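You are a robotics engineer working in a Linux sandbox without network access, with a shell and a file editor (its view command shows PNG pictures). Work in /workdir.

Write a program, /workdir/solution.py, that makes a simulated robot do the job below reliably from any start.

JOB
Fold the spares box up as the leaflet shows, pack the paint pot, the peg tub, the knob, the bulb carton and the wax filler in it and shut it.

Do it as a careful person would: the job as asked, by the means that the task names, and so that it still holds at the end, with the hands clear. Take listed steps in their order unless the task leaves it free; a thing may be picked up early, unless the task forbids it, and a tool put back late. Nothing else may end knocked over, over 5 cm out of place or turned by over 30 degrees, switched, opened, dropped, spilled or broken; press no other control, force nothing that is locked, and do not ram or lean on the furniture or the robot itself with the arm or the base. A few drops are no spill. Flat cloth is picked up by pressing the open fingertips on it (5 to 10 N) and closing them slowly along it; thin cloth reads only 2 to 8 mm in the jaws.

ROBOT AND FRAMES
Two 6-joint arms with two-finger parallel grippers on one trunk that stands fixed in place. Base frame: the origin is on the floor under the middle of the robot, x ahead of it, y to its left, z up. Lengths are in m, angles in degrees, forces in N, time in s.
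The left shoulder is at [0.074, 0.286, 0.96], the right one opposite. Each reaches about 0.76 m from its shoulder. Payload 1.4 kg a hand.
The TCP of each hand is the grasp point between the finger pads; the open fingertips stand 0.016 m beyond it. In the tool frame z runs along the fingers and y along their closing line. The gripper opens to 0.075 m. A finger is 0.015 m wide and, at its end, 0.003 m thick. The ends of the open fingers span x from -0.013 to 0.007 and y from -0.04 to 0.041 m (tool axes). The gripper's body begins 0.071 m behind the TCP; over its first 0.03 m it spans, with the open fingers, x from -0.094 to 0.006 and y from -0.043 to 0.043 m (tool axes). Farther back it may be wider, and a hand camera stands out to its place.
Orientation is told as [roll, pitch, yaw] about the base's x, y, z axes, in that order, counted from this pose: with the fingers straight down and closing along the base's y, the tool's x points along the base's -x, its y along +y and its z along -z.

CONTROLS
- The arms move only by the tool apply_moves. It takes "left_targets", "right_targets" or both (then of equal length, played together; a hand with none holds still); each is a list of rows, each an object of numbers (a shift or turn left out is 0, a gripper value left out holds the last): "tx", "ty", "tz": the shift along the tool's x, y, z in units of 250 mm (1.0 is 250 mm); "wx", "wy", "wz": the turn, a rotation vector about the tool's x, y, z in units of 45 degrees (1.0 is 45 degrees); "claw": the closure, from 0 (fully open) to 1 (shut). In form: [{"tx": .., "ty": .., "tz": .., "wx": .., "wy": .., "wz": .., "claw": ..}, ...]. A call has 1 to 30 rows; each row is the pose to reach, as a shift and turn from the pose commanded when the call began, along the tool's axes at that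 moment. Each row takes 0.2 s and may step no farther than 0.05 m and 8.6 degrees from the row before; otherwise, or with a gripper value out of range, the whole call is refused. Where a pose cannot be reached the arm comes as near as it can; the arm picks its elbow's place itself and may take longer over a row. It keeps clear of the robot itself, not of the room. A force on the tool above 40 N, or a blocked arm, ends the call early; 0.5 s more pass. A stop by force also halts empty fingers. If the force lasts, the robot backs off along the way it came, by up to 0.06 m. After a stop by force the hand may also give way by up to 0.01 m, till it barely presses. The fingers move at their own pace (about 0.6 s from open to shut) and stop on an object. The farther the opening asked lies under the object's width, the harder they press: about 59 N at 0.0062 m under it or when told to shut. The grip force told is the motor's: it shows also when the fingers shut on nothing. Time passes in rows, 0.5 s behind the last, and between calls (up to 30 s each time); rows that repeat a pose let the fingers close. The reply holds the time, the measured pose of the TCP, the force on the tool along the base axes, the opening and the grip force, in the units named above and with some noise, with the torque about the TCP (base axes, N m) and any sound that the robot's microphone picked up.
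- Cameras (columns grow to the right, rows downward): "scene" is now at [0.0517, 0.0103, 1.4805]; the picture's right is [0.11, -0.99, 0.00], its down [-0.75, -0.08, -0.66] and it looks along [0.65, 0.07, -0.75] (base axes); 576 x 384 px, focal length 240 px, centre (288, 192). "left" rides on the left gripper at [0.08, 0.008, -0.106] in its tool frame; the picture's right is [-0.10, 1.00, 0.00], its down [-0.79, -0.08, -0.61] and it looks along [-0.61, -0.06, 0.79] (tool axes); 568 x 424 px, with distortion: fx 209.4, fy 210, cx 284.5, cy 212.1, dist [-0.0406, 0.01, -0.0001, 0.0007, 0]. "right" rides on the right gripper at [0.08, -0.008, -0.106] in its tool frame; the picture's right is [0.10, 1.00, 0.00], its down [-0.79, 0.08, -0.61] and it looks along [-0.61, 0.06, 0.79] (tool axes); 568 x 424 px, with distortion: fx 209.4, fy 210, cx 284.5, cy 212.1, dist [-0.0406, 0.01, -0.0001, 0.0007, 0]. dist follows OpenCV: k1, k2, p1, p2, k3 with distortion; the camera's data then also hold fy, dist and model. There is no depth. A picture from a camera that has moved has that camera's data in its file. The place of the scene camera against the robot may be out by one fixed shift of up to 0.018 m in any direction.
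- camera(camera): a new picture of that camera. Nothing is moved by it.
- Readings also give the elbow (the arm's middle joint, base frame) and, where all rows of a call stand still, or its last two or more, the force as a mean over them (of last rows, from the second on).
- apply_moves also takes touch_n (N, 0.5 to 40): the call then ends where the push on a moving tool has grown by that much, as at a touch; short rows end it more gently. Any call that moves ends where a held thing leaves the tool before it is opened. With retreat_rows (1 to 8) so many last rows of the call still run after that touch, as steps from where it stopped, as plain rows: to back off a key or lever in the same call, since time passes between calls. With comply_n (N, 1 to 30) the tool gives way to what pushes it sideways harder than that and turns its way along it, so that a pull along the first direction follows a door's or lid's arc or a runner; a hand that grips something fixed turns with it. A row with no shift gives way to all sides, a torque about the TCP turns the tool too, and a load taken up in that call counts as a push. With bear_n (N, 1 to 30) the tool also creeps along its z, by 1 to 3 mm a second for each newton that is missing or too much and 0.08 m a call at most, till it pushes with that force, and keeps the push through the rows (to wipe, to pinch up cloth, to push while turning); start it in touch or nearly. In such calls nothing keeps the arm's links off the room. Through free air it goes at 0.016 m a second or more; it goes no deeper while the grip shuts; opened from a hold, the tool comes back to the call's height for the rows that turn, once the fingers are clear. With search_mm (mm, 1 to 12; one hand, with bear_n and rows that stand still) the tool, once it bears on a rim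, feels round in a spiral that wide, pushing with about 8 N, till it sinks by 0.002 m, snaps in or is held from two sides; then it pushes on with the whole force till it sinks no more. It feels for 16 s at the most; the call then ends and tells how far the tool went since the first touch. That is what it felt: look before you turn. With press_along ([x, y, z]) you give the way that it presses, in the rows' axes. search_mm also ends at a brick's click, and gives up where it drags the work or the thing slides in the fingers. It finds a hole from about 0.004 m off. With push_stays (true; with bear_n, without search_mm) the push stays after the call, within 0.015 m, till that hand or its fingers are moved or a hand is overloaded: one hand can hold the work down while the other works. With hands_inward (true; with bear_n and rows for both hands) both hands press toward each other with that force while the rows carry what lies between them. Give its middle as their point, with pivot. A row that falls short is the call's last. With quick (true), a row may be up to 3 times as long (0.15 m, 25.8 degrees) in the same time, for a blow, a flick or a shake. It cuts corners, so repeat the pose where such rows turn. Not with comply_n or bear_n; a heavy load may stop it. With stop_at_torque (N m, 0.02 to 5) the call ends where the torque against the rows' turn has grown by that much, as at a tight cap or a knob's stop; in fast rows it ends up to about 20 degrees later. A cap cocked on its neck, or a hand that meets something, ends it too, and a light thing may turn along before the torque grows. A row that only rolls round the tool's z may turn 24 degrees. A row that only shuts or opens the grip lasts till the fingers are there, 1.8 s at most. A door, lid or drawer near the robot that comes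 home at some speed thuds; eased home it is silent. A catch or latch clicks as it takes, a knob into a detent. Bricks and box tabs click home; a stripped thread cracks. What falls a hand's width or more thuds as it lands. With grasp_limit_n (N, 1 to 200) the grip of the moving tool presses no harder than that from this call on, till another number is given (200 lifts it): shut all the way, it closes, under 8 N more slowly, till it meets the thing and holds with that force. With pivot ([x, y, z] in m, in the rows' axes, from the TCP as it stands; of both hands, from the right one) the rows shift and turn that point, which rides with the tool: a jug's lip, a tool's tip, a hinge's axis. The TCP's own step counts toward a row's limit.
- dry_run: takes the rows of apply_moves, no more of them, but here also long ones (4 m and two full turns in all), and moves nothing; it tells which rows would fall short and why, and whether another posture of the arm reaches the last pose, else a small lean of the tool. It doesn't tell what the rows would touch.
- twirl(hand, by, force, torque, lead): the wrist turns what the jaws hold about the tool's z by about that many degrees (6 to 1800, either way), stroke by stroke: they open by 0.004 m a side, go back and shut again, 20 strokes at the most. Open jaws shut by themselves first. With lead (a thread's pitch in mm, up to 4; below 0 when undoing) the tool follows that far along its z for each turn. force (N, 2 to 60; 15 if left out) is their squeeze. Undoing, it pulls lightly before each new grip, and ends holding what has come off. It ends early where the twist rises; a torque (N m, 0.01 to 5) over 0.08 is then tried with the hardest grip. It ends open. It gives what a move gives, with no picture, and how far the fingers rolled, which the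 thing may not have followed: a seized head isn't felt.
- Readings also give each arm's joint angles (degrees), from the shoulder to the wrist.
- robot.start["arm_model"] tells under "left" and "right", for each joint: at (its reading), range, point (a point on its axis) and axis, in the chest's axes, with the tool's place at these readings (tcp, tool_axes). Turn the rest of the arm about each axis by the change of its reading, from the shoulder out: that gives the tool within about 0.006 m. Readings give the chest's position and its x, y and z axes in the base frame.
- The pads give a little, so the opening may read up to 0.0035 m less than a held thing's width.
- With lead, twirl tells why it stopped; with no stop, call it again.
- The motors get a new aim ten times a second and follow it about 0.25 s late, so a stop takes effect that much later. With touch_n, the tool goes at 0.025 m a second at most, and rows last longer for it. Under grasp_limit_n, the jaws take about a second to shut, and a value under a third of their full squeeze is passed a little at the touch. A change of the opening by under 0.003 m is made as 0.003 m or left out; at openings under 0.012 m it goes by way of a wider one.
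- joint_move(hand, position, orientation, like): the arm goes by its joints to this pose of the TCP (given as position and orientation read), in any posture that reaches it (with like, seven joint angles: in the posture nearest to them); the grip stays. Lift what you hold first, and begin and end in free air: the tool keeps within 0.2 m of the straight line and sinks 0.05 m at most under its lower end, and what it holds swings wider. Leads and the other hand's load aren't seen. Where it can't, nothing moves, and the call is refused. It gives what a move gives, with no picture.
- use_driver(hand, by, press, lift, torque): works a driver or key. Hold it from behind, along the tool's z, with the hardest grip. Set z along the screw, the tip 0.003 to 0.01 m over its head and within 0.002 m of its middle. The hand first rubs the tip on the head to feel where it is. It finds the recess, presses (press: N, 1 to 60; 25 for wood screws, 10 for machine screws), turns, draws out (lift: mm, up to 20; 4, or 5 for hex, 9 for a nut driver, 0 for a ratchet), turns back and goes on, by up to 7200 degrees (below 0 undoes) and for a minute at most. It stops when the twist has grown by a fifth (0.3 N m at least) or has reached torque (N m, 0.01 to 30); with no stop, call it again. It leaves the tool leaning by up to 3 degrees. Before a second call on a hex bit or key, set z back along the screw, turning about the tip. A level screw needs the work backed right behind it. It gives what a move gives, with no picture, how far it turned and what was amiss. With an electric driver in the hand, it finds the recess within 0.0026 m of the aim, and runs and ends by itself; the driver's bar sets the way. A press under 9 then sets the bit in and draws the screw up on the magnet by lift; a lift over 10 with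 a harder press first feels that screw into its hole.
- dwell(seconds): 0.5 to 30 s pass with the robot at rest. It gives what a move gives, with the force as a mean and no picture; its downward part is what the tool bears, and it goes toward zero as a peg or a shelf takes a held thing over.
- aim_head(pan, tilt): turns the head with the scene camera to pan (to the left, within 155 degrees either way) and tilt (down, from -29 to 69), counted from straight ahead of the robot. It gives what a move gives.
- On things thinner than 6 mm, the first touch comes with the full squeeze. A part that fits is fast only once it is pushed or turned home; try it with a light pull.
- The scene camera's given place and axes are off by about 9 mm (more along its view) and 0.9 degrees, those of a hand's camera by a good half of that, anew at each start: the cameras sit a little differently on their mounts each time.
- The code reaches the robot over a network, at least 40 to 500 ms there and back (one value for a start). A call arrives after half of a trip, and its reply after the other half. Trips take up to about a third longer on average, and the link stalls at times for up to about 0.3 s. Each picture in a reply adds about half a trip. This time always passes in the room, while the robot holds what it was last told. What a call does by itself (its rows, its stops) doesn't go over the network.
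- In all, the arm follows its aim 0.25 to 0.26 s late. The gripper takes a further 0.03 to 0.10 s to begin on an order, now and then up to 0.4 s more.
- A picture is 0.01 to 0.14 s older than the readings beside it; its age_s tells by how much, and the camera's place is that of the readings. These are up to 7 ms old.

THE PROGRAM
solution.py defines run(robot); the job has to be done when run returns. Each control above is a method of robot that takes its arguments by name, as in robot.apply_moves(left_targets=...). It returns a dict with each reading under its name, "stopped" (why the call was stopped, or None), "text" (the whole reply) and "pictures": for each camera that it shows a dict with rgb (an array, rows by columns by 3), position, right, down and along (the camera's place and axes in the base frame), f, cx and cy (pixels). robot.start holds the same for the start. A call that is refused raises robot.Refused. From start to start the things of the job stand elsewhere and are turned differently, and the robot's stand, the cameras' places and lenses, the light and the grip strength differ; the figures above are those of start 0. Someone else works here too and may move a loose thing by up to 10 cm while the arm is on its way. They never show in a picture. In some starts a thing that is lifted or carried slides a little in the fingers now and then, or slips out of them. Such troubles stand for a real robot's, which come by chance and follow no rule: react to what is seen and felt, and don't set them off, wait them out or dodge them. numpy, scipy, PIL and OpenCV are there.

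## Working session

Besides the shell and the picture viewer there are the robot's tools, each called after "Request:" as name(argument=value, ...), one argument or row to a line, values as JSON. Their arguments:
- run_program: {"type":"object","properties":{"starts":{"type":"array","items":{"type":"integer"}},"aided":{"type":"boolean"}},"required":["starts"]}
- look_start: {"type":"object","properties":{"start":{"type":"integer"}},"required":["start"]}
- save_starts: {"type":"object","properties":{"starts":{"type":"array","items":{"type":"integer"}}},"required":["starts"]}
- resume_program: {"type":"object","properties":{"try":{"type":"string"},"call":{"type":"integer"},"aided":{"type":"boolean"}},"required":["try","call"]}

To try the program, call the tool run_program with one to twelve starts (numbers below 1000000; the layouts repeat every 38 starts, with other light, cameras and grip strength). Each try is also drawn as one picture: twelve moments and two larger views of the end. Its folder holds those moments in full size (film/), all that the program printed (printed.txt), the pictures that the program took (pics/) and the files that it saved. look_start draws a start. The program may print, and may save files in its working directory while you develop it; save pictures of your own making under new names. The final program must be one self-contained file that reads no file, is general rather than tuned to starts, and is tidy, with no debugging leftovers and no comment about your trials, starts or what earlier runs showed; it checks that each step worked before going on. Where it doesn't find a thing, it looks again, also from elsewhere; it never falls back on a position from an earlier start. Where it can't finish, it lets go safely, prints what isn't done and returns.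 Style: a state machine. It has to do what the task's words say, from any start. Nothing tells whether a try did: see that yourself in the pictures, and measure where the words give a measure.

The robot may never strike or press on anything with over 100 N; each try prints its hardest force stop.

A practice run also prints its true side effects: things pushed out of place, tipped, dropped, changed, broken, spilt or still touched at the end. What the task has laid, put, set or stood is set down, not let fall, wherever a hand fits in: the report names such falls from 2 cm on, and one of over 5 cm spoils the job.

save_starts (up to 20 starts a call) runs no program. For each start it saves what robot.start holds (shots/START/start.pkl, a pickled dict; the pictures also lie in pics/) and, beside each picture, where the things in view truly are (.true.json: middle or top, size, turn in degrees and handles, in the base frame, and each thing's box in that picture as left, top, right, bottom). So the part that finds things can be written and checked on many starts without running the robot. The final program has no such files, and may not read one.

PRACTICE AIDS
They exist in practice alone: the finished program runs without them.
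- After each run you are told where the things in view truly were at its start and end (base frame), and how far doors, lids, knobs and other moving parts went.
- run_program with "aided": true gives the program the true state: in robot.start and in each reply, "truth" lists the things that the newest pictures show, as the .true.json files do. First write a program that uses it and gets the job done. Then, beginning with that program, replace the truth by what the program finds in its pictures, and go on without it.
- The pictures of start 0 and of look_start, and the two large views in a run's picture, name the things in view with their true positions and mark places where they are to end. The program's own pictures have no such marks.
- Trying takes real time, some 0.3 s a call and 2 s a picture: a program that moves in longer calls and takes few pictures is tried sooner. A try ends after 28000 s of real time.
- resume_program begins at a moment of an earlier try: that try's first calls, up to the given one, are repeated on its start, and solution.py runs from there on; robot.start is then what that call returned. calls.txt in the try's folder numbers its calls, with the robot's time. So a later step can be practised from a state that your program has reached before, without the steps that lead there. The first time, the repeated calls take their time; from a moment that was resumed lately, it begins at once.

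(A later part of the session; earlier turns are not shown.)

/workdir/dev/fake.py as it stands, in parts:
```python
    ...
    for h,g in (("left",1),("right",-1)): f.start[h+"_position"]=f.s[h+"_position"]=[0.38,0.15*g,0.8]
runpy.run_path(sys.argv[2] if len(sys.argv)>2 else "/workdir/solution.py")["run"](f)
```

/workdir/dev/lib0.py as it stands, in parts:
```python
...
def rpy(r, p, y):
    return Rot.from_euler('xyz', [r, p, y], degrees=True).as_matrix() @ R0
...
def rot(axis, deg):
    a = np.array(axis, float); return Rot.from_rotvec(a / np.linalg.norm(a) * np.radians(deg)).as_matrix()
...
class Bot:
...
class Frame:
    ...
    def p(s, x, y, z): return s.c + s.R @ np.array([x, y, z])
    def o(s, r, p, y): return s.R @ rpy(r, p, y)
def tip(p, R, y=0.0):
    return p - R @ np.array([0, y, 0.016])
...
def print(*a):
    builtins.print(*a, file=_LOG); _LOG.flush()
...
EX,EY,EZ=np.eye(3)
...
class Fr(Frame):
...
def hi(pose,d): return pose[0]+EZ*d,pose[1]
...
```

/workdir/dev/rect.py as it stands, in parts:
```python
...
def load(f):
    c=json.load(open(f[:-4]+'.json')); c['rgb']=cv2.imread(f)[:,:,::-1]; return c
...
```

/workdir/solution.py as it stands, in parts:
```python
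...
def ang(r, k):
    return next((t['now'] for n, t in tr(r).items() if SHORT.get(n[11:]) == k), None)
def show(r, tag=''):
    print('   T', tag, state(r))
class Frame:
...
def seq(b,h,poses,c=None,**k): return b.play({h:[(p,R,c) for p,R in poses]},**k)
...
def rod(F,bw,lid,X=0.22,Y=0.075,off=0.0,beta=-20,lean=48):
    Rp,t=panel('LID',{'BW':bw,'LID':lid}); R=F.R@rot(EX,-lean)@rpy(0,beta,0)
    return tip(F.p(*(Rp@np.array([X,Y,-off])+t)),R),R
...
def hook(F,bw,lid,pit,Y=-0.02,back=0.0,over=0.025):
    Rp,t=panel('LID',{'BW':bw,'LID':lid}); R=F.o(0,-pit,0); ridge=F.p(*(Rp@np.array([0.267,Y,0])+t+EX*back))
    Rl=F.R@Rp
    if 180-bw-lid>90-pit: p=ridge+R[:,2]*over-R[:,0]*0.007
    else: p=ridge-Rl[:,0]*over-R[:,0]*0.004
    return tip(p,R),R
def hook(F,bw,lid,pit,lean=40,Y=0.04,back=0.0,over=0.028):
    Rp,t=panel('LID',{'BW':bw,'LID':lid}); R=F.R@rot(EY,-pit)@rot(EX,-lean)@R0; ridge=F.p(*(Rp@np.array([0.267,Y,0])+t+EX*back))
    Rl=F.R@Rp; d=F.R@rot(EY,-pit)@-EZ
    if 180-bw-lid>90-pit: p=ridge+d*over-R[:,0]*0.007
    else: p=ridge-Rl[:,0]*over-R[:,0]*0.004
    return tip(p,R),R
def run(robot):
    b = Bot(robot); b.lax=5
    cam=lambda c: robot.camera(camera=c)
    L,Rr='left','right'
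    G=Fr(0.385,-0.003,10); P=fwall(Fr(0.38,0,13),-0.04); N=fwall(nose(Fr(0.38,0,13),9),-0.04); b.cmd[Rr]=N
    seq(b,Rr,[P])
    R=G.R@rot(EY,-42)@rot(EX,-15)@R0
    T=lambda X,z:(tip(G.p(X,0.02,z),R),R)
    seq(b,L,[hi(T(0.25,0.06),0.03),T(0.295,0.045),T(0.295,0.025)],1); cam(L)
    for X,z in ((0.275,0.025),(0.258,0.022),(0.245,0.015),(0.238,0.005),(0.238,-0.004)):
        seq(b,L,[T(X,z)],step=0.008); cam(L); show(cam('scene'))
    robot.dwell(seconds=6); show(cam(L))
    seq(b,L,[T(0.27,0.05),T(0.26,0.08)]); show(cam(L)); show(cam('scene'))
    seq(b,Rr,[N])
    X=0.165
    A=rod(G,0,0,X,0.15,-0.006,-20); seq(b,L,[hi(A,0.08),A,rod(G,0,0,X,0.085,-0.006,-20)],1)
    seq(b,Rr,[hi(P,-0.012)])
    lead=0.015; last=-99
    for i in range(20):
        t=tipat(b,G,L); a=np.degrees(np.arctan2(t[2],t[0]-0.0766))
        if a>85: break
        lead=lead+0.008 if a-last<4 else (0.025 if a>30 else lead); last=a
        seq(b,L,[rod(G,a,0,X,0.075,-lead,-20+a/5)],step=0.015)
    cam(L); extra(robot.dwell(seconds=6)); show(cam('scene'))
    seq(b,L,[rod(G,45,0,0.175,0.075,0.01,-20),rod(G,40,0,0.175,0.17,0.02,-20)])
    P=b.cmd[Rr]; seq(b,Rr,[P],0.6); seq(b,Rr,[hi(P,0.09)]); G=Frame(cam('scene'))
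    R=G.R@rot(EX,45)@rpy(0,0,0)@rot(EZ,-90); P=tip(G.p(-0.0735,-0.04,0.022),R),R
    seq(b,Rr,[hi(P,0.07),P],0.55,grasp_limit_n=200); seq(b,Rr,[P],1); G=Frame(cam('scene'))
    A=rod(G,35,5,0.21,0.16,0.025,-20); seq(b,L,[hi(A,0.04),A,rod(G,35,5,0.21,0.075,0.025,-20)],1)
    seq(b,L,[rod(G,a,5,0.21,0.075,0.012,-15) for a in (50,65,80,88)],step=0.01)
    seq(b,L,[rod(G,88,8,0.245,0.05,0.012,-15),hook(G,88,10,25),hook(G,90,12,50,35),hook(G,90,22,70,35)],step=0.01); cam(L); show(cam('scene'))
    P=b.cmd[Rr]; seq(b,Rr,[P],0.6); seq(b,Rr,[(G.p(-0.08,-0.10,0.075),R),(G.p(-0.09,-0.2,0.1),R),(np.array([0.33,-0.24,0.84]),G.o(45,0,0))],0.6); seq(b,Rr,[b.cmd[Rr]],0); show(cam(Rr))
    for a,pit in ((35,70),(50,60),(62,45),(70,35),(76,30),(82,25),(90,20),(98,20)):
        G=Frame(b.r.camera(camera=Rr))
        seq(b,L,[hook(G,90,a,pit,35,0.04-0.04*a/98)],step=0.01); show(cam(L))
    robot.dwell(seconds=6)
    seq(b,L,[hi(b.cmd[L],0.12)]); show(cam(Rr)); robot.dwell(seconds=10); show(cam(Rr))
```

View /workdir/tmp/a.png

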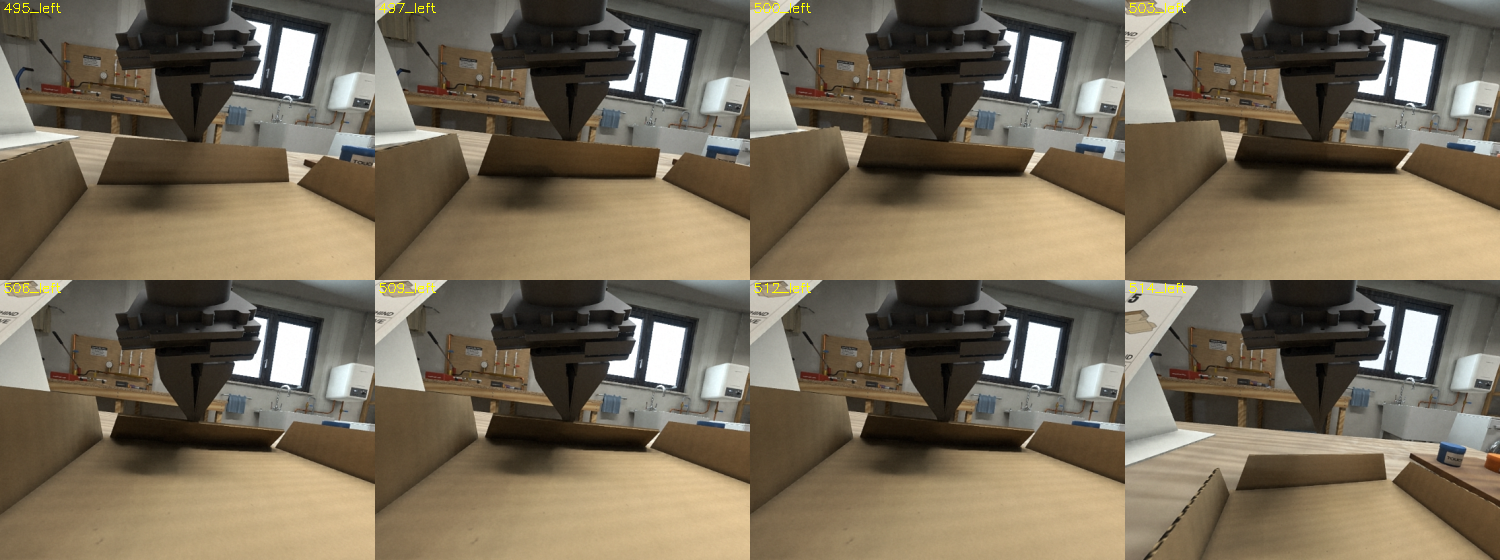

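```bash
cd /workdir && python3 - <<'E'
s=open('solution.py').read()
s=s.replace("for X,z in ((0.275,0.025),(0.258,0.022),(0.245,0.015),(0.238,0.005),(0.238,-0.004)):","for X,z in ((0.275,0.036),(0.255,0.036),(0.240,0.030),(0.232,0.018),(0.232,0.005),(0.234,-0.004)):")
s=s.replace("T(0.295,0.025)],1)","T(0.295,0.034)],1)")
s=s.replace("seq(b,L,[T(X,z)],step=0.008); cam(L); show(cam('scene'))","seq(b,L,[T(X,z)],step=0.008); cam(L)")
s=s.replace("""    for a,pit in ((35,70),(50,60),(62,45),(70,35),(76,30),(82,25),(90,20),(98,20)):
        G=Frame(b.r.camera(camera=Rr))
        seq(b,L,[hook(G,90,a,pit,35,0.04-0.04*a/98)],step=0.01); show(cam(L))""","""    for a,pit in ((22,70),(35,70),(50,60),(62,45),(70,35),(76,30),(82,25),(90,20),(98,20)):
        G=Frame(b.r.camera(camera=Rr))
        seq(b,L,[hook(G,90,a,pit,0,0.02)],step=0.01); cam(L)""")
s=s.replace("seq(b,L,[rod(G,a,0,X,0.075,-lead,-20+a/5)],step=0.015)","seq(b,L,[rod(G,a,0,X,0.075,-lead,-20+a/5)],step=0.015,quiet=True)")
open('solution.py','w').write(s)
E
python3 dev/fake.py 14 solution.py "d['spares box'].update(centre=[0.385,-0.003,0.741],yaw=-80)" 2>&1 | tail -5; grep -a UNRE log.txt; tail -3 log.txt
```

```text
78 l [343  10 910] lag [0 0 0] [0 0 0] F [0 0 1] g0.0  
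   T  
   T  
```

Request:
resume_program(
  try="050_start14",
  call=422,
  aided=true,
)

```text
start 14: the program crashed; ended at 804 s after 72 calls; force stops 0; side effects: spares lid is still touched; picture: runs/052_start14/film.png
truly, at the start (base frame, m): spares box middle [0.395, 0.037, 0.741], turned -74.0 degrees; paint pot middle [0.708, -0.201, 0.77], turned -90.0 degrees; spares box inside top [0.396, 0.037, 0.743], turned -74.0 degrees; peg tub middle [0.686, -0.285, 0.765], turned -90.0 degrees; knob middle [0.621, -0.201, 0.766], turned -90.0 degrees; bulb carton middle [0.591, -0.283, 0.768], turned -82.0 degrees; wax filler middle [0.518, -0.221, 0.762], turned -95.0 degrees; spares box wall top middle [0.272, 0.002, 0.741], turned to -0.0 degrees (shut 90.0, open 0.0); spares box front wall middle [0.298, 0.009, 0.741], turned to -0.0 degrees (shut 90.0, open 0.0); spares box inner wall middle [0.247, -0.006, 0.741], turned to 0.0 degrees (shut 90.0, open 0.0); spares box left front ear middle [0.26, 0.133, 0.741], turned to -0.0 degrees (shut 90.0, open 0.0); spares box right front ear middle [0.332, -0.116, 0.741], turned to -0.0 degrees (shut 90.0, open 0.0); spares box left side middle [0.358, 0.162, 0.741], turned to 0.0 degrees (shut 90.0, open 0.0); spares box right side middle [0.431, -0.088, 0.741], turned to 0.0 degrees (shut 90.0, open 0.0); spares box back wall middle [0.491, 0.065, 0.741], turned to -0.0 degrees (shut 90.0, open 0.0); spares box left back ear middle [0.454, 0.189, 0.741], turned to 0.0 degrees (shut 90.0, open 0.0)
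truly, at the end (base frame, m): spares box middle [0.332, -0.102, 0.741], turned -64.0 degrees; paint pot middle [0.708, -0.202, 0.77], turned -90.0 degrees; spares box inside top [0.334, -0.101, 0.743], turned -64.0 degrees; peg tub middle [0.686, -0.285, 0.765], turned -90.0 degrees; knob middle [0.622, -0.201, 0.766], turned -90.0 degrees; bulb carton middle [0.591, -0.283, 0.768], turned -82.0 degrees; wax filler middle [0.518, -0.221, 0.762], turned -95.0 degrees; spares box lid middle [0.36, -0.089, 0.843], turned to 41.7 degrees (shut 90.0, open 0.0); spares box lid flap middle [0.304, -0.116, 0.887], turned to 83.1 degrees (shut 90.0, open 0.0); spares box right lid wing middle [0.392, -0.189, 0.834], turned to 83.6 degrees (shut 90.0, open 0.0); spares box left lid wing middle [0.301, -0.002, 0.834], turned to 84.7 degrees (shut 90.0, open 0.0); spares box right side middle [0.379, -0.198, 0.765], turned to 88.7 degrees (shut 90.0, open 0.0); spares box back wall middle [0.402, -0.068, 0.765], turned to 88.8 degrees (shut 90.0, open 0.0); spares box left back ear middle [0.363, 0.002, 0.766], turned to 89.5 degrees (shut 90.0, open 0.0); spares box wall top middle [0.266, -0.135, 0.789], turned to 77.5 degrees (shut 90.0, open 0.0); spares box left side middle [0.285, -0.006, 0.765], turned to 88.7 degrees (shut 90.0, open 0.0)
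truly, parts that move: spares box wall top turns from 90 (shut) to 0 (open) degrees: -0 at the start, -0 to 79.6 on the way, 77.5 at the end; spares box front wall turns from 90 (shut) to 0 (open) degrees: -0 at the start, -0 to 90.5 on the way, 89.5 at the end; spares box inner wall turns from 90 (shut) to 0 (open) degrees: 0 at the start, 0 to 102.9 on the way, 101.4 at the end; spares box left front ear turns from 90 (shut) to 0 (open) degrees: -0 at the start, -0 to -0 on the way, -0 at the end; spares box right front ear turns from 90 (shut) to 0 (open) degrees: -0 at the start, -0 to 90 on the way, 89.6 at the end; spares box left side turns from 90 (shut) to 0 (open) degrees: 0 at the start, 0 to 88.8 on the way, 88.7 at the end; spares box right side turns from 90 (shut) to 0 (open) degrees: 0 at the start, 0 to 88.8 on the way, 88.7 at the end; spares box back wall turns from 90 (shut) to 0 (open) degrees: -0 at the start, -2.4 to 90.5 on the way, 88.8 at the end
Traceback (most recent call last):
  File "solution.py", line 263, in run
    seq(b,L,[hook(G,90,a,pit,0,0.02)],step=0.01); cam(L)
    ~~~^^^^^^^^^^^^^^^^^^^^^^^^^^^^^^^^^^^^^^^^^
  File "solution.py", line 157, in seq
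    def seq(b,h,poses,c=None,**k): return b.play({h:[(p,R,c) for p,R in poses]},**k)
                                          ~~~~~~^^^^^^^^^^^^^^^^^^^^^^^^^^^^^^^^^^^^
  File "solution.py", line 65, in play
    print('UNREACHABLE', h, m, [(p, to_rpy(R), ik(h, p, R)) for p, R, c in dense[h] if margin(h, p, R) < 0][0]); raise RuntimeError('unreachable')
                                                                                                                 ^^^^^^^^^^^^^^^^^^^^^^^^^^^^^^^^^
RuntimeError: unreachable
```

```bash
cd /workdir && dev/lg 052 | cut -c1-170
```

```text
728 r [316 -53 779] lag [ 1 -2 -1] [-1  0  0] F [-3 -2  1] g8.6  ([0.383, -0.001, 0.742], -80.0, 0)
733 l [660  67 791] lag [ 1  4 -6] [0 0 0] F [0 0 1] g0.0  ([0.384, -0.001, 0.742], -80.0, 0) LW=84 TUCK=84 RW=83
734 l [645  66 790] lag [-4  1 -2] [0 1 0] F [4 0 0] g0.0  ([0.383, -0.001, 0.742], -80.0, 0) LW=84 TUCK=95 RW=83
735 l [631  64 793] lag [-9  0 -6] [1 2 0] F [ 3 -1  1] g0.0  BW=1 LW=84 LID=2 TUCK=113 RW=83
736 l [620  62 792] lag [-13  -2 -10] [ 1  3 -1] F [ 5 -2  0] g0.0  ([0.382, -0.001, 0.742], -80.0, 0) BW=1 LW=84 LID=3 TUCK=127 RW=83
738 l [616  62 784] lag [-17  -2 -15] [ 1  4 -1] F [4 0 0] g0.0  ([0.381, -0.001, 0.742], -80.0, 0) LW=84 LID=2 TUCK=133 RW=83
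739 l [616  62 780] lag [-17  -2 -23] [ 1  4 -1] F [3 0 1] g0.0  LW=84 LID=1 TUCK=134 RW=83
740 l [618  61 775] lag [-17  -1 -27] [ 1  4 -1] F [-5  2  4] g0.0  LW=84 TUCK=136 RW=83
   T  LW=84 TUCK=136 RW=83
748 l [626  64 829] lag [0 0 2] [0 0 0] F [ 2 -1 -1] g0.0  LW=84 TUCK=84 RW=83
   T  LW=84 TUCK=84 RW=83
   T  LW=84 TUCK=84 RW=83
749 r [310 -53 781] lag [ 2 -4 -3] [-1 -1  0] F [1 3 1] g8.6  ([0.381, -0.002, 0.752], -79.0, 7) BW=-2 LW=84 LID=-1 TUCK=83 RW=83
752 l [524 122 758] lag [ 1 -3 -2] [0 0 0] F [ 0  1 -1] g0.0  ([0.381, -0.004, 0.752], -80.0, 7) BW=-2 LW=84 LID=-1 TUCK=83
753 r [316 -53 778] lag [  1  -2 -12] [-1  0  1] F [-3 -4  5] g8.6  ([0.384, -0.003, 0.742], -81.0, 1) BW=11 LW=84 LID=3 TUCK=83
   T  ([0.386, -0.005, 0.743], -81.0, 1) BW=90 LBE=90 LW=84 LID=7
775 l [511 201 801] lag [ 0  2 -3] [0 0 0] F [-4 -1  1] g0.0  ([0.386, -0.005, 0.741], -81.0, 0) BW=42 LBE=85 LW=84 RBE=85
776 r [318 -53 775] lag [ 0 -2 -9] [-1  0  1] F [-1  0  2] g29.7  BW=42 LBE=85 LW=84 RBE=85
777 r [318 -54 853] lag [ 0 -1  3] [0 0 0] F [-1 -1 -1] g29.7  LBE=85 LW=84 RBE=85
780 r [322 -64 776] lag [ 0 -3 -2] [0 0 0] F [0 0 1] g33.5  BW=42 LBE=85 LW=84 RBE=85
781 r [326 -62 777] lag [-5 -5 -4] [-1  2  0] F [-1  1  4] g8.6  ([0.393, -0.004, 0.743], -83.0, 1) BW=42 LBE=85 LW=84 RBE=85
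783 l [573 109 815] lag [ 1 -4 -2] [0 0 0] F [-2  3  1] g0.0  ([0.394, -0.006, 0.743], -84.0, 1) LBE=85 LW=84 TUCK=83
787 l [469  98 884] lag [-4 -6  2] [-1  0 -1] F [4 0 0] g0.0  ([0.395, -0.006, 0.743], -84.0, 1) LBE=89 LW=84 LID=5 TUCK=83
790 l [437  52 941] lag [ -9  -2 -17] [ 1  3 -2] F [2 0 2] g0.0  ([0.394, -0.008, 0.742], -83.0, 0) LW=84 LID=10 TUCK=83 RBE=90
   T  LW=84 LID=10 TUCK=83 RBE=90
791 r [323 -66 775] lag [-1 -1 -2] [-1  1  0] F [-1  0  0] g29.7  ([0.394, -0.008, 0.741], -83.0, 0) LW=84 LID=9 TUCK=83 RBE=90
796 r [ 328 -238  839] lag [ 2 -2  1] [-1  0  0] F [-2  0  1] g29.7  ([0.391, -0.009, 0.741], -82.0, 0) BW=90 LBE=90 LW=84 LID=8 TUCK=83 RW=83 RS=89
797 r [ 328 -239  839] lag [ 2 -1  1] [-1  0  0] F [1 1 0] g75.1  BW=90 LBE=90 LW=84 LID=8 TUCK=83 RW=83 RS=89
   T  BW=90 LBE=90 LW=84 LID=8 TUCK=83 RW=83
799 l [432  18 942] lag [ -6  -2 -17] [ 2  2 -1] F [-2  5  3] g0.0  ([0.38, -0.043, 0.741], -80.0, 0) BW=88 LBE=89 LW=84 LID=7 TUCK=83 RW=83
801 l [392 -17 932] lag [ -7  -4 -23] [ 1  4 -2] F [0 5 4] g0.0  ([0.38, -0.07, 0.741], -79.0, 0) LBE=90 LW=84 LID=19 TUCK=83 RW=83
803 l [361 -50 894] lag [ -3  -3 -12] [-1  2  0] F [0 2 1] g0.0  ([0.39, -0.088, 0.741], -82.0, 0) LW=84 LID=46 TUCK=83 RW=84
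804 l [356 -76 867] lag [-2  3 -9] [1 1 0] F [-1  0  0] g0.0  ([0.334, -0.102, 0.741], -64.0, 0) BW=89 LBE=90 LW=85 LID=42 TUCK=83 RW=84
UNREACHABLE left -13.496745466247058 (array([ 0.3222, -0.0866,  0.8513]), array([ -0.514 , -39.9989,  17.3304]), array([ 64.7568,  42.7612,  77.9205,  52.0743, 129.4491, 
```

```bash
cd /workdir && python3 - <<'E'
s=open('solution.py').read()
s=s.replace("((0.275,0.036),(0.255,0.036),(0.240,0.030),(0.232,0.018),(0.232,0.005),(0.234,-0.004))","((0.275,0.038),(0.25,0.04),(0.228,0.037),(0.214,0.024),(0.212,0.005),(0.212,-0.012),(0.215,-0.03))")
s=s.replace("""        G=Frame(b.r.camera(camera=Rr))
        seq(b,L,[hook(G,90,a,pit,0,0.02)],step=0.01); cam(L)""","""        seq(b,L,[hook(G,90,a,pit,20,0.04)],step=0.01); cam(L)""")
s=s.replace("seq(b,L,[T(0.27,0.05),T(0.26,0.08)]); show(cam(L)); show(cam('scene'))","seq(b,L,[T(0.24,0.02),T(0.27,0.05),T(0.26,0.08)]); r=cam(L); show(r)\n    if (ang(r,'TUCK') or 99)<92: return")
open('solution.py','w').write(s)
E
```

```text
(no output)
```

Request:
resume_program(
  try="050_start14",
  call=422,
  aided=true,
)

```text
start 14: the program ran to its end; ended at 742 s after 16 calls; force stops 1, the hardest at 40 N; side effects: spares front is still touched; spares inner is still touched; spares lid is still touched; spares left back ear is still touched; picture: runs/053_start14/film.png
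truly, at the start (base frame, m): spares box middle [0.395, 0.037, 0.741], turned -74.0 degrees; paint pot middle [0.708, -0.201, 0.77], turned -90.0 degrees; spares box inside top [0.396, 0.037, 0.743], turned -74.0 degrees; peg tub middle [0.686, -0.285, 0.765], turned -90.0 degrees; knob middle [0.621, -0.201, 0.766], turned -90.0 degrees; bulb carton middle [0.591, -0.283, 0.768], turned -82.0 degrees; wax filler middle [0.518, -0.221, 0.762], turned -95.0 degrees; spares box wall top middle [0.272, 0.002, 0.741], turned to -0.0 degrees (shut 90.0, open 0.0); spares box front wall middle [0.298, 0.009, 0.741], turned to -0.0 degrees (shut 90.0, open 0.0); spares box inner wall middle [0.247, -0.006, 0.741], turned to 0.0 degrees (shut 90.0, open 0.0); spares box left front ear middle [0.26, 0.133, 0.741], turned to -0.0 degrees (shut 90.0, open 0.0); spares box right front ear middle [0.332, -0.116, 0.741], turned to -0.0 degrees (shut 90.0, open 0.0); spares box left side middle [0.358, 0.162, 0.741], turned to 0.0 degrees (shut 90.0, open 0.0); spares box right side middle [0.431, -0.088, 0.741], turned to 0.0 degrees (shut 90.0, open 0.0); spares box back wall middle [0.491, 0.065, 0.741], turned to -0.0 degrees (shut 90.0, open 0.0); spares box left back ear middle [0.454, 0.189, 0.741], turned to 0.0 degrees (shut 90.0, open 0.0)
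truly, at the end (base frame, m): spares box middle [0.38, -0.001, 0.742], turned -79.0 degrees; paint pot middle [0.708, -0.201, 0.77], turned -90.0 degrees; spares box inside top [0.382, -0.001, 0.743], turned -79.0 degrees; peg tub middle [0.686, -0.285, 0.765], turned -90.0 degrees; knob middle [0.622, -0.201, 0.766], turned -90.0 degrees; spares box right front ear middle [0.323, -0.091, 0.766], turned to 89.9 degrees (shut 90.0, open 0.0); spares box lid middle [0.572, 0.034, 0.741], turned to -0.0 degrees (shut 90.0, open 0.0); spares box lid flap middle [0.645, 0.048, 0.761], turned to 84.0 degrees (shut 90.0, open 0.0); spares box wall top middle [0.309, -0.015, 0.79], turned to 78.5 degrees (shut 90.0, open 0.0); spares box inner wall middle [0.312, -0.014, 0.767], turned to 102.0 degrees (shut 90.0, open 0.0); spares box front wall middle [0.305, -0.015, 0.766], turned to 90.4 degrees (shut 90.0, open 0.0); spares box right side middle [0.4, -0.107, 0.765], turned to 88.8 degrees (shut 90.0, open 0.0); spares box left lid wing middle [0.556, 0.137, 0.759], turned to 84.3 degrees (shut 90.0, open 0.0); spares box right lid wing middle [0.594, -0.067, 0.759], turned to 83.3 degrees (shut 90.0, open 0.0); spares box back wall middle [0.479, 0.017, 0.741], turned to 0.2 degrees (shut 90.0, open 0.0); spares box right back ear middle [0.473, -0.067, 0.765], turned to 78.2 degrees (shut 90.0, open 0.0)
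truly, parts that move: spares box wall top turns from 90 (shut) to 0 (open) degrees: -0 at the start, -0 to 78.5 on the way, 78.5 at the end; spares box front wall turns from 90 (shut) to 0 (open) degrees: -0 at the start, -0 to 90.5 on the way, 90.4 at the end; spares box inner wall turns from 90 (shut) to 0 (open) degrees: 0 at the start, 0 to 102.2 on the way, 102 at the end; spares box left front ear turns from 90 (shut) to 0 (open) degrees: -0 at the start, -0 to -0 on the way, -0 at the end; spares box right front ear turns from 90 (shut) to 0 (open) degrees: -0 at the start, -0 to 90 on the way, 89.9 at the end; spares box left side turns from 90 (shut) to 0 (open) degrees: 0 at the start, 0 to 88.8 on the way, 88.8 at the end; spares box right side turns from 90 (shut) to 0 (open) degrees: 0 at the start, 0 to 88.8 on the way, 88.8 at the end; spares box back wall turns from 90 (shut) to 0 (open) degrees: -0 at the start, -1.2 to 3.4 on the way, 0.2 at the end
```

```bash
cd /workdir && dev/lg 053 | cut -c1-170
```

```text
728 r [316 -53 779] lag [ 1 -2 -1] [-1  0  0] F [-3 -2  1] g8.6  ([0.383, -0.001, 0.742], -80.0, 0)
733 l [660  66 790] lag [ 1  4 -4] [0 0 0] F [-5  2  2] g0.0  ([0.384, -0.001, 0.742], -80.0, 0) LW=84 TUCK=84 RW=83
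734 l [645  66 792] lag [-3  1 -3] [0 1 0] F [ 6 -1  0] g0.0  ([0.383, -0.001, 0.742], -80.0, 0) LW=84 TUCK=94 RW=83
735 l [626  63 798] lag [-9 -1 -7] [1 2 0] F [ 3 -1  1] g0.0  BW=2 LW=84 LID=3 TUCK=115 RW=83
737 l [613  62 803] lag [-18  -3 -15] [ 1  4 -1] F [ 6 -2  0] g0.0  ([0.381, -0.001, 0.742], -79.0, 0) BW=3 LW=84 LID=5 TUCK=128 RW=83
738 l [588  55 782] lag [-7  1 -6] [0 2 0] F [ 4 -2 -2] g0.0  ([0.38, -0.001, 0.742], -79.0, 0) LW=84 TUCK=85 RW=83
739 l [584  54 773] lag [ -5   2 -16] [0 1 0] F [ 1 -1  2] g0.0  LBE=80 LW=84 TUCK=84 RW=83
740 l [590  49 772] lag [-11   7 -33] [2 3 0] F [-1  0  5] g0.0  LBE=73 LW=84 TUCK=84 RW=83
   STOP stopped in row 3 (left hand): the force on the tool passed its limit at 40 N (the readings are from after the stop); the commanded pose is now the measured one LW
```

```bash
cd /workdir; cat dev/lib0.py - > solution.py <<'E'
def run(robot):
    b = Bot(robot); b.lax=5
    cam=lambda c: robot.camera(camera=c)
    L,Rr='left','right'
    G=Fr(0.393,-0.04,5)
    b.cmd[L]=hook(G,90,82,25,35,0.04-0.04*82/98)
    R=G.R@rot(EX,45)@rpy(0,0,0)@rot(EZ,-90)
    P=lambda X,Y=-0.025,z=0.058:(tip(G.p(X,Y,z),R),R)
    seq(b,Rr,[P(-0.095,-0.12,0.09),P(-0.095)],1); cam(L)
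    for X in (-0.08,-0.072,-0.064,-0.056,-0.048):
        seq(b,Rr,[P(X)],step=0.003); r=cam(L); show(r)
        if ang(r,'LID')>78: break
    seq(b,Rr,[P(-0.10,-0.06,0.07),(np.array([0.30,-0.26,0.84]),G.o(45,0,0))]); seq(b,Rr,[b.cmd[Rr]],0)
    G=Frame(cam(Rr))
    for a,pit in ((86,25),(92,20),(98,20),(104,20)):
        seq(b,L,[hook(G,90,a,pit,35,0.01)],step=0.005); cam(L); show(cam(Rr))
    robot.dwell(seconds=6)
    seq(b,L,[hi(b.cmd[L],0.12)]); show(cam(Rr)); robot.dwell(seconds=10); show(cam(Rr))
E
```

```text
(no output)
```

Request:
resume_program(
  try="049_start14",
  call=490,
  aided=true,
)

```text
start 14: the program ran to its end; ended at 842 s after 32 calls; force stops 0; side effects: spares flap is still touched; picture: runs/054_start14/film.png
truly, at the start (base frame, m): spares box middle [0.395, 0.037, 0.741], turned -74.0 degrees; paint pot middle [0.708, -0.201, 0.77], turned -90.0 degrees; spares box inside top [0.396, 0.037, 0.743], turned -74.0 degrees; peg tub middle [0.686, -0.285, 0.765], turned -90.0 degrees; knob middle [0.621, -0.201, 0.766], turned -90.0 degrees; bulb carton middle [0.591, -0.283, 0.768], turned -82.0 degrees; wax filler middle [0.518, -0.221, 0.762], turned -95.0 degrees; spares box wall top middle [0.272, 0.002, 0.741], turned to -0.0 degrees (shut 90.0, open 0.0); spares box front wall middle [0.298, 0.009, 0.741], turned to -0.0 degrees (shut 90.0, open 0.0); spares box inner wall middle [0.247, -0.006, 0.741], turned to 0.0 degrees (shut 90.0, open 0.0); spares box left front ear middle [0.26, 0.133, 0.741], turned to -0.0 degrees (shut 90.0, open 0.0); spares box right front ear middle [0.332, -0.116, 0.741], turned to -0.0 degrees (shut 90.0, open 0.0); spares box left side middle [0.358, 0.162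, 0.741], turned to 0.0 degrees (shut 90.0, open 0.0); spares box right side middle [0.431, -0.088, 0.741], turned to 0.0 degrees (shut 90.0, open 0.0); spares box back wall middle [0.491, 0.065, 0.741], turned to -0.0 degrees (shut 90.0, open 0.0); spares box left back ear middle [0.454, 0.189, 0.741], turned to 0.0 degrees (shut 90.0, open 0.0)
truly, at the end (base frame, m): spares box middle [0.403, -0.031, 0.741], turned -79.0 degrees; paint pot middle [0.708, -0.202, 0.77], turned -90.0 degrees; spares box inside top [0.405, -0.03, 0.743], turned -79.0 degrees; peg tub middle [0.686, -0.286, 0.765], turned -90.0 degrees; knob middle [0.622, -0.201, 0.766], turned -90.0 degrees; bulb carton middle [0.591, -0.283, 0.768], turned -82.0 degrees; wax filler middle [0.367, 0.01, 0.753], turned -79.0 degrees; spares box lid flap middle [0.364, -0.038, 0.873], turned to 68.5 degrees (shut 90.0, open 0.0); spares box left lid wing middle [0.4, 0.074, 0.823], turned to 85.8 degrees (shut 90.0, open 0.0); spares box lid middle [0.434, -0.024, 0.835], turned to 59.9 degrees (shut 90.0, open 0.0); spares box wall top middle [0.331, -0.045, 0.789], turned to 78.3 degrees (shut 90.0, open 0.0); spares box left front ear middle [0.316, 0.031, 0.766], turned to 89.6 degrees (shut 90.0, open 0.0); spares box left side middle [0.382, 0.074, 0.765], turned to 88.7 degrees (shut 90.0, open 0.0); spares box inner wall middle [0.335, -0.044, 0.767], turned to 100.6 degrees (shut 90.0, open 0.0); spares box front wall middle [0.328, -0.046, 0.765], turned to 89.5 degrees (shut 90.0, open 0.0); spares box left back ear middle [0.459, 0.063, 0.766], turned to 88.6 degrees (shut 90.0, open 0.0)
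truly, parts that move: spares box wall top turns from 90 (shut) to 0 (open) degrees: -0 at the start, -0 to 78.3 on the way, 78.3 at the end; spares box front wall turns from 90 (shut) to 0 (open) degrees: -0 at the start, -0 to 89.5 on the way, 89.5 at the end; spares box inner wall turns from 90 (shut) to 0 (open) degrees: 0 at the start, 0 to 100.7 on the way, 100.6 at the end; spares box left front ear turns from 90 (shut) to 0 (open) degrees: -0 at the start, -0 to 89.6 on the way, 89.6 at the end; spares box right front ear turns from 90 (shut) to 0 (open) degrees: -0 at the start, -0 to 89.6 on the way, 89.6 at the end; spares box left side turns from 90 (shut) to 0 (open) degrees: 0 at the start, 0 to 88.8 on the way, 88.7 at the end; spares box right side turns from 90 (shut) to 0 (open) degrees: 0 at the start, 0 to 0 on the way, 0 at the end; spares box back wall turns from 90 (shut) to 0 (open) degrees: -0 at the start, -0 to 90.5 on the way, 79.4 at the end
```

```bash
cd /workdir && dev/lg 054 | cut -c1-170
```

```text
807 r [302 -86 811] lag [ 0  1 -2] [0 0 0] F [-1 -1  1] g0.0  ([0.393, -0.04, 0.741], -85.0, 0) LW=87 LID=75 TUCK=79
808 r [316 -83 810] lag [ 1  0 -1] [0 0 0] F [0 0 0] g0.0  LW=87 LID=75 TUCK=79
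   T  LW=87 LID=75 TUCK=79
810 r [317 -84 810] lag [7 1 0] [ 0 -2  0] F [-2 -1  2] g0.0  ([0.394, -0.04, 0.741], -85.0, 0) LW=87 LID=76 TUCK=78
   T  LW=87 LID=76 TUCK=78
811 r [321 -83 809] lag [11  1  0] [ 0 -3  0] F [-4 -2  2] g0.0  ([0.396, -0.038, 0.741], -84.0, 0) LW=87 LID=76 TUCK=78
   T  LW=87 LID=76 TUCK=78
812 r [326 -83 808] lag [15  2  1] [ 0 -4  0] F [-3  0  2] g0.0  ([0.399, -0.036, 0.741], -82.0, 0) LW=87 LID=76 TUCK=78 RW=87
   T  LW=87 LID=76 TUCK=78 RW=87
813 r [333 -82 808] lag [15  1  1] [ 0 -4  0] F [-2  0  0] g0.0  ([0.404, -0.032, 0.741], -79.0, 0) LW=87 LID=76 TUCK=78 RW=87
   T  LW=87 LID=76 TUCK=78 RW=87
817 r [ 300 -260  839] lag [0 0 1] [0 0 0] F [-1  1  1] g0.0  ([0.405, -0.032, 0.741], -79.0, 0) BW=89 LBE=90 LW=87 LID=76 TUCK=78
818 r [ 300 -260  839] lag [0 0 1] [0 0 0] F [ 0  0 -1] g75.1  ([0.404, -0.032, 0.741], -79.0, 0) BW=89 LBE=90 LW=87 LID=76 TUCK=78
819 l [371   3 833] lag [-10 -24 -21] [3 3 0] F [0 0 3] g0.0  BW=89 LBE=90 LW=87 LID=76 TUCK=78
   T  BW=89 LBE=90 LW=87 LID=76 TUCK=78
821 l [380  -1 830] lag [-19 -20 -31] [ 4  5 -1] F [1 0 4] g0.0  BW=89 LBE=90 LW=87 LID=76 TUCK=78
   T  BW=89 LBE=90 LW=87 LID=76 TUCK=78
822 l [387  -6 828] lag [-25 -14 -40] [ 6  7 -1] F [-1  0  5] g0.0  BW=89 LBE=90 LW=87 LID=76 TUCK=77
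   T  BW=89 LBE=90 LW=87 LID=76 TUCK=77
824 l [395 -10 824] lag [-31 -10 -49] [ 7  9 -1] F [-2  2  9] g0.0  BW=86 LBE=89 LW=87 LID=80 TUCK=72
   T  BW=86 LBE=89 LW=87 LID=80 TUCK=72
832 l [364  13 898] lag [  1 -33  -3] [ 0  0 -1] F [ 0  0 -1] g0.0  ([0.403, -0.031, 0.741], -79.0, 0) BW=79 LBE=89 LW=86 LID=60 TUCK=68
   T  LBE=89 LW=86 LID=60 TUCK=68
   T  LBE=89 LW=86 LID=60 TUCK=68
```

```bash
cd /workdir; python3 - <<'E'
import pickle,numpy as np
np.set_printoptions(precision=2,suppress=True,linewidth=200)
for k in range(38):
    s=pickle.load(open(f'shots/{k}/start.pkl','rb'))
    print(k,np.array(s['left_position']),np.round(s['left_orientation']),np.array(s['right_position']),np.round(s['right_orientation']),s['head pan, tilt'], s['chest position'], '%.0f %.0f'%(s['pictures']['scene']['f'],s['pictures']['left']['f']))
print(s.keys()); print({k:(v if k!='rgb' else v.shape) for k,v in s['pictures']['left'].items()}); print({k:(v if k!='rgb' else v.shape) for k,v in s['pictures']['scene'].items()}); print(s['arm_model']['left'])
E
cat dev/fake.py dev/rect.py
```

```text
0 [0.27 0.05 0.97] [-1.  0. -0.] [ 0.25 -0.6   0.95] [-1. -0. -0.] [6.1, 48.8] [0.0, 0.0001, 0.96] 240 209
1 [0.38 0.19 0.95] [ 0. -0.  0.] [ 0.35 -0.18  0.95] [ 0. -0.  0.] [1.0, 58.3] [-0.0001, -0.0001, 0.9602] 282 209
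2 [0.27 0.05 1.  ] [-0. -1. -0.] [ 0.32 -0.24  1.  ] [ 0. -0. -0.] [-6.4, 56.8] [-0.0001, 0.0, 0.96] 291 209
3 [0.31 0.13 0.95] [0. 0. 0.] [ 0.32 -0.53  0.95] [-1. -0. -0.] [20.0, 58.9] [0.0, 0.0001, 0.9599] 224 209
4 [0.32 0.08 0.95] [-0. -0. -0.] [ 0.31 -0.25  1.03] [ 0. -0. -0.] [-12.4, 58.3] [-0.0001, 0.0, 0.96] 237 209
5 [0.3  0.13 0.95] [ 0.  1. -0.] [ 0.35 -0.19  0.95] [ 0. -0.  0.] [11.5, 59.5] [0.0, 0.0001, 0.9602] 275 209
6 [0.27 0.02 0.95] [-0. -0. -0.] [ 0.29 -0.27  0.95] [-0. -0. -0.] [-15.1, 59.9] [-0.0001, -0.0001, 0.9599] 283 209
7 [ 0.27 -0.01  0.95] [-0. -1. -0.] [ 0.29 -0.4   0.98] [-0. -0.  1.] [-14.3, 62.6] [-0.0001, -0.0001, 0.96] 278 209
8 [0.32 0.09 0.95] [-0.  0. -0.] [ 0.26 -0.47  0.97] [-1.  0. -0.] [17.5, 59.8] [0.0001, -0.0, 0.9598] 244 209
9 [0.3  0.16 1.02] [ 0. -0.  0.] [ 0.3  -0.14  0.98] [ 0. -0. -0.] [24.3, 63.5] [-0.0, 0.0002, 0.9599] 224 209
10 [0.3  0.14 1.  ] [ 0. -0. -0.] [ 0.26 -0.46  1.02] [-0. -0. -0.] [4.1, 59.1] [-0.0001, -0.0, 0.9601] 268 209
11 [0.27 0.05 0.95] [-0.  0. -0.] [ 0.36 -0.17  0.95] [ 0. -0. -0.] [-8.8, 67.4] [0.0, -0.0002, 0.96] 226 209
12 [0.36 0.17 0.95] [ 0. -0.  0.] [ 0.27 -0.46  1.02] [-1. -0. -0.] [16.2, 52.5] [0.0002, -0.0, 0.96] 228 209
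13 [0.27 0.04 0.95] [-0. -1. -0.] [ 0.31 -0.25  1.  ] [ 0. -0. -0.] [-0.5, 60.9] [-0.0, -0.0001, 0.9599] 244 209
14 [0.27 0.03 0.95] [-0. -1. -0.] [ 0.3  -0.26  1.03] [ 0. -0. -0.] [-19.4, 49.6] [0.0001, -0.0, 0.9599] 225 209
15 [0.27 0.02 0.95] [-0. -0. -0.] [ 0.22 -0.51  1.01] [-1.  0. -0.] [10.2, 65.7] [-0.0001, 0.0001, 0.9599] 245 209
16 [ 0.27 -0.04  0.95] [-1.  0. -0.] [ 0.25 -0.35  1.  ] [ 0. -0.  0.] [-27.3, 63.9] [0.0, -0.0001, 0.9599] 218 209
17 [0.27 0.03 0.97] [ 0. -0. -0.] [ 0.19 -0.52  0.99] [-1.  0. -0.] [-19.3, 60.2] [-0.0001, 0.0001, 0.9602] 292 209
18 [0.27 0.06 0.95] [ 0. -0.  0.] [ 0.36 -0.23  0.95] [ 0.  0. -0.] [13.4, 59.9] [-0.0, 0.0, 0.96] 235 209
19 [0.31 0.11 0.95] [-1. -0. -0.] [ 0.34 -0.51  0.95] [-1. -0. -0.] [14.2, 63.6] [-0.0003, -0.0001, 0.96] 279 209
20 [0.36 0.16 0.95] [ 0. -0. -0.] [ 0.34 -0.51  0.95] [-1. -0. -0.] [12.0, 65.9] [-0.0001, 0.0001, 0.96] 268 209
21 [0.27 0.04 0.95] [ 0. -0. -0.] [ 0.31 -0.29  0.97] [ 0.  0. -0.] [-12.2, 60.2] [-0.0001, 0.0001, 0.96] 265 209
22 [0.3  0.16 1.  ] [ 0.  0. -0.] [ 0.36 -0.16  0.95] [ 0. -0. -0.] [-7.6, 68.1] [0.0001, -0.0, 0.96] 226 209
23 [ 0.27 -0.01  0.95] [-0. -0. -0.] [ 0.24 -0.31  1.02] [ 0. -0.  0.] [2.8, 68.8] [-0.0002, 0.0, 0.96] 233 209
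24 [0.27 0.05 0.95] [ 0. -0. -0.] [ 0.29 -0.57  0.95] [-1. -0. -0.] [-11.7, 58.6] [0.0, 0.0001, 0.96] 219 209
25 [0.33 0.07 0.95] [-1. -0. -0.] [ 0.3  -0.25  0.95] [ 0. -0. -0.] [-6.4, 61.8] [-0.0, -0.0001, 0.9601] 243 209
26 [0.31 0.13 1.  ] [-1. -0.  0.] [ 0.33 -0.52  0.95] [-1.  0. -0.] [16.0, 66.2] [0.0, 0.0, 0.9601] 241 209
27 [0.33 0.07 0.95] [ 0. -0.  0.] [ 0.32 -0.23  0.95] [ 0. -0. -0.] [-5.1, 59.8] [-0.0002, -0.0002, 0.9601] 232 209
28 [0.31 0.12 0.95] [-0. -0. -0.] [ 0.35 -0.18  0.95] [ 0.  0. -0.] [16.1, 64.0] [0.0, 0.0, 0.9601] 245 209
29 [0.27 0.03 0.95] [-0. -1. -0.] [ 0.35 -0.29  0.95] [ 0. -0.  0.] [-15.4, 59.9] [-0.0, -0.0001, 0.96] 285 209
30 [0.36 0.18 0.95] [-0. -1. -0.] [ 0.35 -0.49  0.95] [-1. -0. -0.] [0.6, 68.8] [-0.0001, -0.0001, 0.9601] 220 209
31 [0.27 0.04 0.95] [-1.  0. -0.] [ 0.32 -0.23  1.  ] [0. 0. 0.] [1.4, 64.5] [0.0001, 0.0001, 0.96] 256 209
32 [ 0.27 -0.01  0.95] [-1.  0. -0.] [ 0.27 -0.32  1.  ] [ 0. -0.  0.] [-7.2, 62.0] [0.0, -0.0, 0.96] 267 209
33 [0.38 0.21 0.95] [ 0. -0.  0.] [ 0.35 -0.49  0.95] [-1.  0.  0.] [16.7, 61.1] [0.0001, -0.0001, 0.9601] 230 209
34 [0.32 0.11 0.95] [-0.  0. -0.] [ 0.31 -0.12  0.95] [ 0. -0.  0.] [3.8, 58.8] [-0.0, -0.0, 0.9601] 255 209
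35 [0.27 0.01 0.98] [-0. -0. -0.] [ 0.17 -0.53  1.02] [-0.  1. -0.] [-24.1, 60.4] [0.0, -0.0, 0.96] 231 209
36 [0.3  0.15 0.98] [ 0. -1.  0.] [ 0.32 -0.53  0.95] [-1.  0. -0.] [-3.4, 62.1] [-0.0, 0.0002, 0.96] 299 209
37 [ 0.27 -0.02  0.95] [-0.  0. -0.] [ 0.28 -0.28  0.99] [ 0. -0. -0.] [-21.8, 62.7] [-0.0001, 0.0, 0.9602] 220 209
dict_keys(['stopped', 'text', 't', 'left_position', 'left_orientation', 'left_contact_force', 'left_ft_torque', 'left_finger_gap', 'left_grip_force', 'left_joint angles', 'left_elbow', 'right_position', 'right_orientation', 'right_contact_force', 'right_ft_torque', 'right_finger_gap', 'right_grip_force', 'right_joint angles', 'right_elbow', 'chest position', 'chest axes', 'head pan, tilt', 'pictures', 'arm_model'])
{'position': array([ 0.19, -0.01,  1.06]), 'right': array([ 0.1 ,  0.99, -0.01]), 'down': array([ 0.79, -0.07,  0.61]), 'along': array([ 0.61, -0.07, -0.79]), 'f': 209.4, 'cx': 284.5, 'cy': 212.1, 'fy': 210.0, 'dist': array([-0.04,  0.01, -0.  ,  0.  ,  0.  ]), 'model': 'radial', 'age_s': 0.022, 'rgb': (424, 568, 3)}
{'position': array([ 0.03, -0.03,  1.46]), 'right': array([-0.37, -0.93,  0.  ]), 'down': array([-0.82,  0.33, -0.46]), 'along': array([ 0.43, -0.17, -0.89]), 'f': 220.1, 'cx': 288.0, 'cy': 192.0, 'age_s': 0.049, 'rgb': (384, 576, 3)}
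{'at': [51.58, 31.78, 0.0, 69.85, 78.04, 89.63, 51.39], 'range': [[-148.0, 173.0], [-88.0, 118.0], [0.0, 0.0], [2.0, 175.0], [-88.0, 88.0], [2.0, 178.0], [-118.0, 118.0]], 'point': [[0.06, 0.3, -0.0409], [0.0724, 0.2843, 0.0], [0.0724, 0.2843, 0.0], [0.1588, 0.1754, 0.2244], [0.3154, -0.0221, 0.2338], [0.3403, -0.0534, 0.16], [0.3157, -0.0227, 0.1245]], 'axis': [[0.0, 0.0, -1.0], [0.7835, 0.6214, 0.0], [0.0, 0.0, 0.0], [0.7835, 0.6214, 0.0], [0.7835, 0.6214, 0.0], [0.6214, -0.7835, 0.0057], [0.0015, 0.0085, 1.0]], 'slides': [False, False, False, False, False, False, False], 'tcp': [0.2715, -0.0237, -0.0064], 'tool_axes': [[-1.0, 0.0034, 0.0014], [0.0034, 1.0, -0.0085], [-0.0015, -0.0085, -1.0]]}
"""ideal kinematic stand-in: python3 dev/fake.py START"""
import sys, pickle, json, runpy, copy, numpy as np
from scipy.spatial.transform import Rotation as Rot
R0=np.diag([-1.,1,-1])
class Fake:
    class Refused(Exception): pass
    def __init__(s,st):
        s.start=pickle.load(open(f'/workdir/shots/{st}/start.pkl','rb'))
        d={}
        for c in ['scene','left','right']:
            for t in json.load(open(f'/workdir/shots/{st}/pics/000_{c}.true.json'))['things']: d[t['name']]=t
        exec(sys.argv[3]) if len(sys.argv)>3 else 0; s.start['truth']=list(d.values()); s.s=dict(s.start)
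    def rep(s,stopped=None):
        s.s['t']+=1; r=dict(s.s); r['stopped']=stopped; return r
    def apply_moves(s,left_targets=None,right_targets=None,**kw):
        st=None
        for h,rows in (('left',left_targets),('right',right_targets)):
            if not rows: continue
            assert len(rows)<=30
            p0=np.array(s.s[h+'_position']);R=Rot.from_euler('xyz',s.s[h+'_orientation'],degrees=True).as_matrix()@R0
            for r in rows:
                p=p0+R@np.array([r.get(k,0) for k in('tx','ty','tz')])*.25
                Q=R@Rot.from_rotvec(np.array([r.get(k,0) for k in('wx','wy','wz')])*45,degrees=True).as_matrix()
                s.s[h+'_position']=list(p.round(5));s.s[h+'_orientation']=list(Rot.from_matrix(Q@R0).as_euler('xyz',degrees=True).round(3))
                if 'claw' in r: s.s[h+'_finger_gap']=0.075*(1-r['claw'])
                if 'touch_n' in kw and (p+Q[:,2]*0.016)[2]<0.74: st='touch';break
        return s.rep(st)
    def __getattr__(s,n): return lambda **k: s.rep()
f=Fake(int(sys.argv[1]))
if __import__("os").environ.get("HOME_POSE"):
    for h,g in (("left",1),("right",-1)): f.start[h+"_position"]=f.s[h+"_position"]=[0.38,0.15*g,0.8]
runpy.run_path(sys.argv[2] if len(sys.argv)>2 else "/workdir/solution.py")["run"](f)
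import json, cv2, numpy as np, sys
from scipy.spatial.transform import Rotation as Rot
def load(f):
    c=json.load(open(f[:-4]+'.json')); c['rgb']=cv2.imread(f)[:,:,::-1]; return c
def project(c,P):
    d=np.asarray(P,float)-c['position']; z=d@np.array(c['along']); z=np.where(z<1e-3,np.nan,z)
    x=d@np.array(c['right'])/z; y=d@np.array(c['down'])/z
    if 'dist' in c:
        k1,k2,p1,p2,k3=c['dist']; r=x*x+y*y; s=1+r*(k1+r*(k2+r*k3))
        x,y=x*s+2*p1*x*y+p2*(r+2*x*x), y*s+p1*(r+2*y*y)+2*p2*x*y
    return np.stack([c['cx']+c['f']*x,c['cy']+c.get('fy',c['f'])*y],-1)
def top(c,cen,yaw,xr,yr,res,z=0.7428):
    X,Y=np.meshgrid(np.arange(xr[1],xr[0],-res),np.arange(yr[1],yr[0],-res),indexing='ij')
    a=np.radians(yaw);P=np.stack([cen[0]+X*np.cos(a)-Y*np.sin(a),cen[1]+X*np.sin(a)+Y*np.cos(a),0*X+z],-1)
    uv=np.nan_to_num(project(c,P),nan=-9).astype('f4')
    return cv2.remap(np.ascontiguousarray(c['rgb']),uv[...,0],uv[...,1],cv2.INTER_CUBIC)
```

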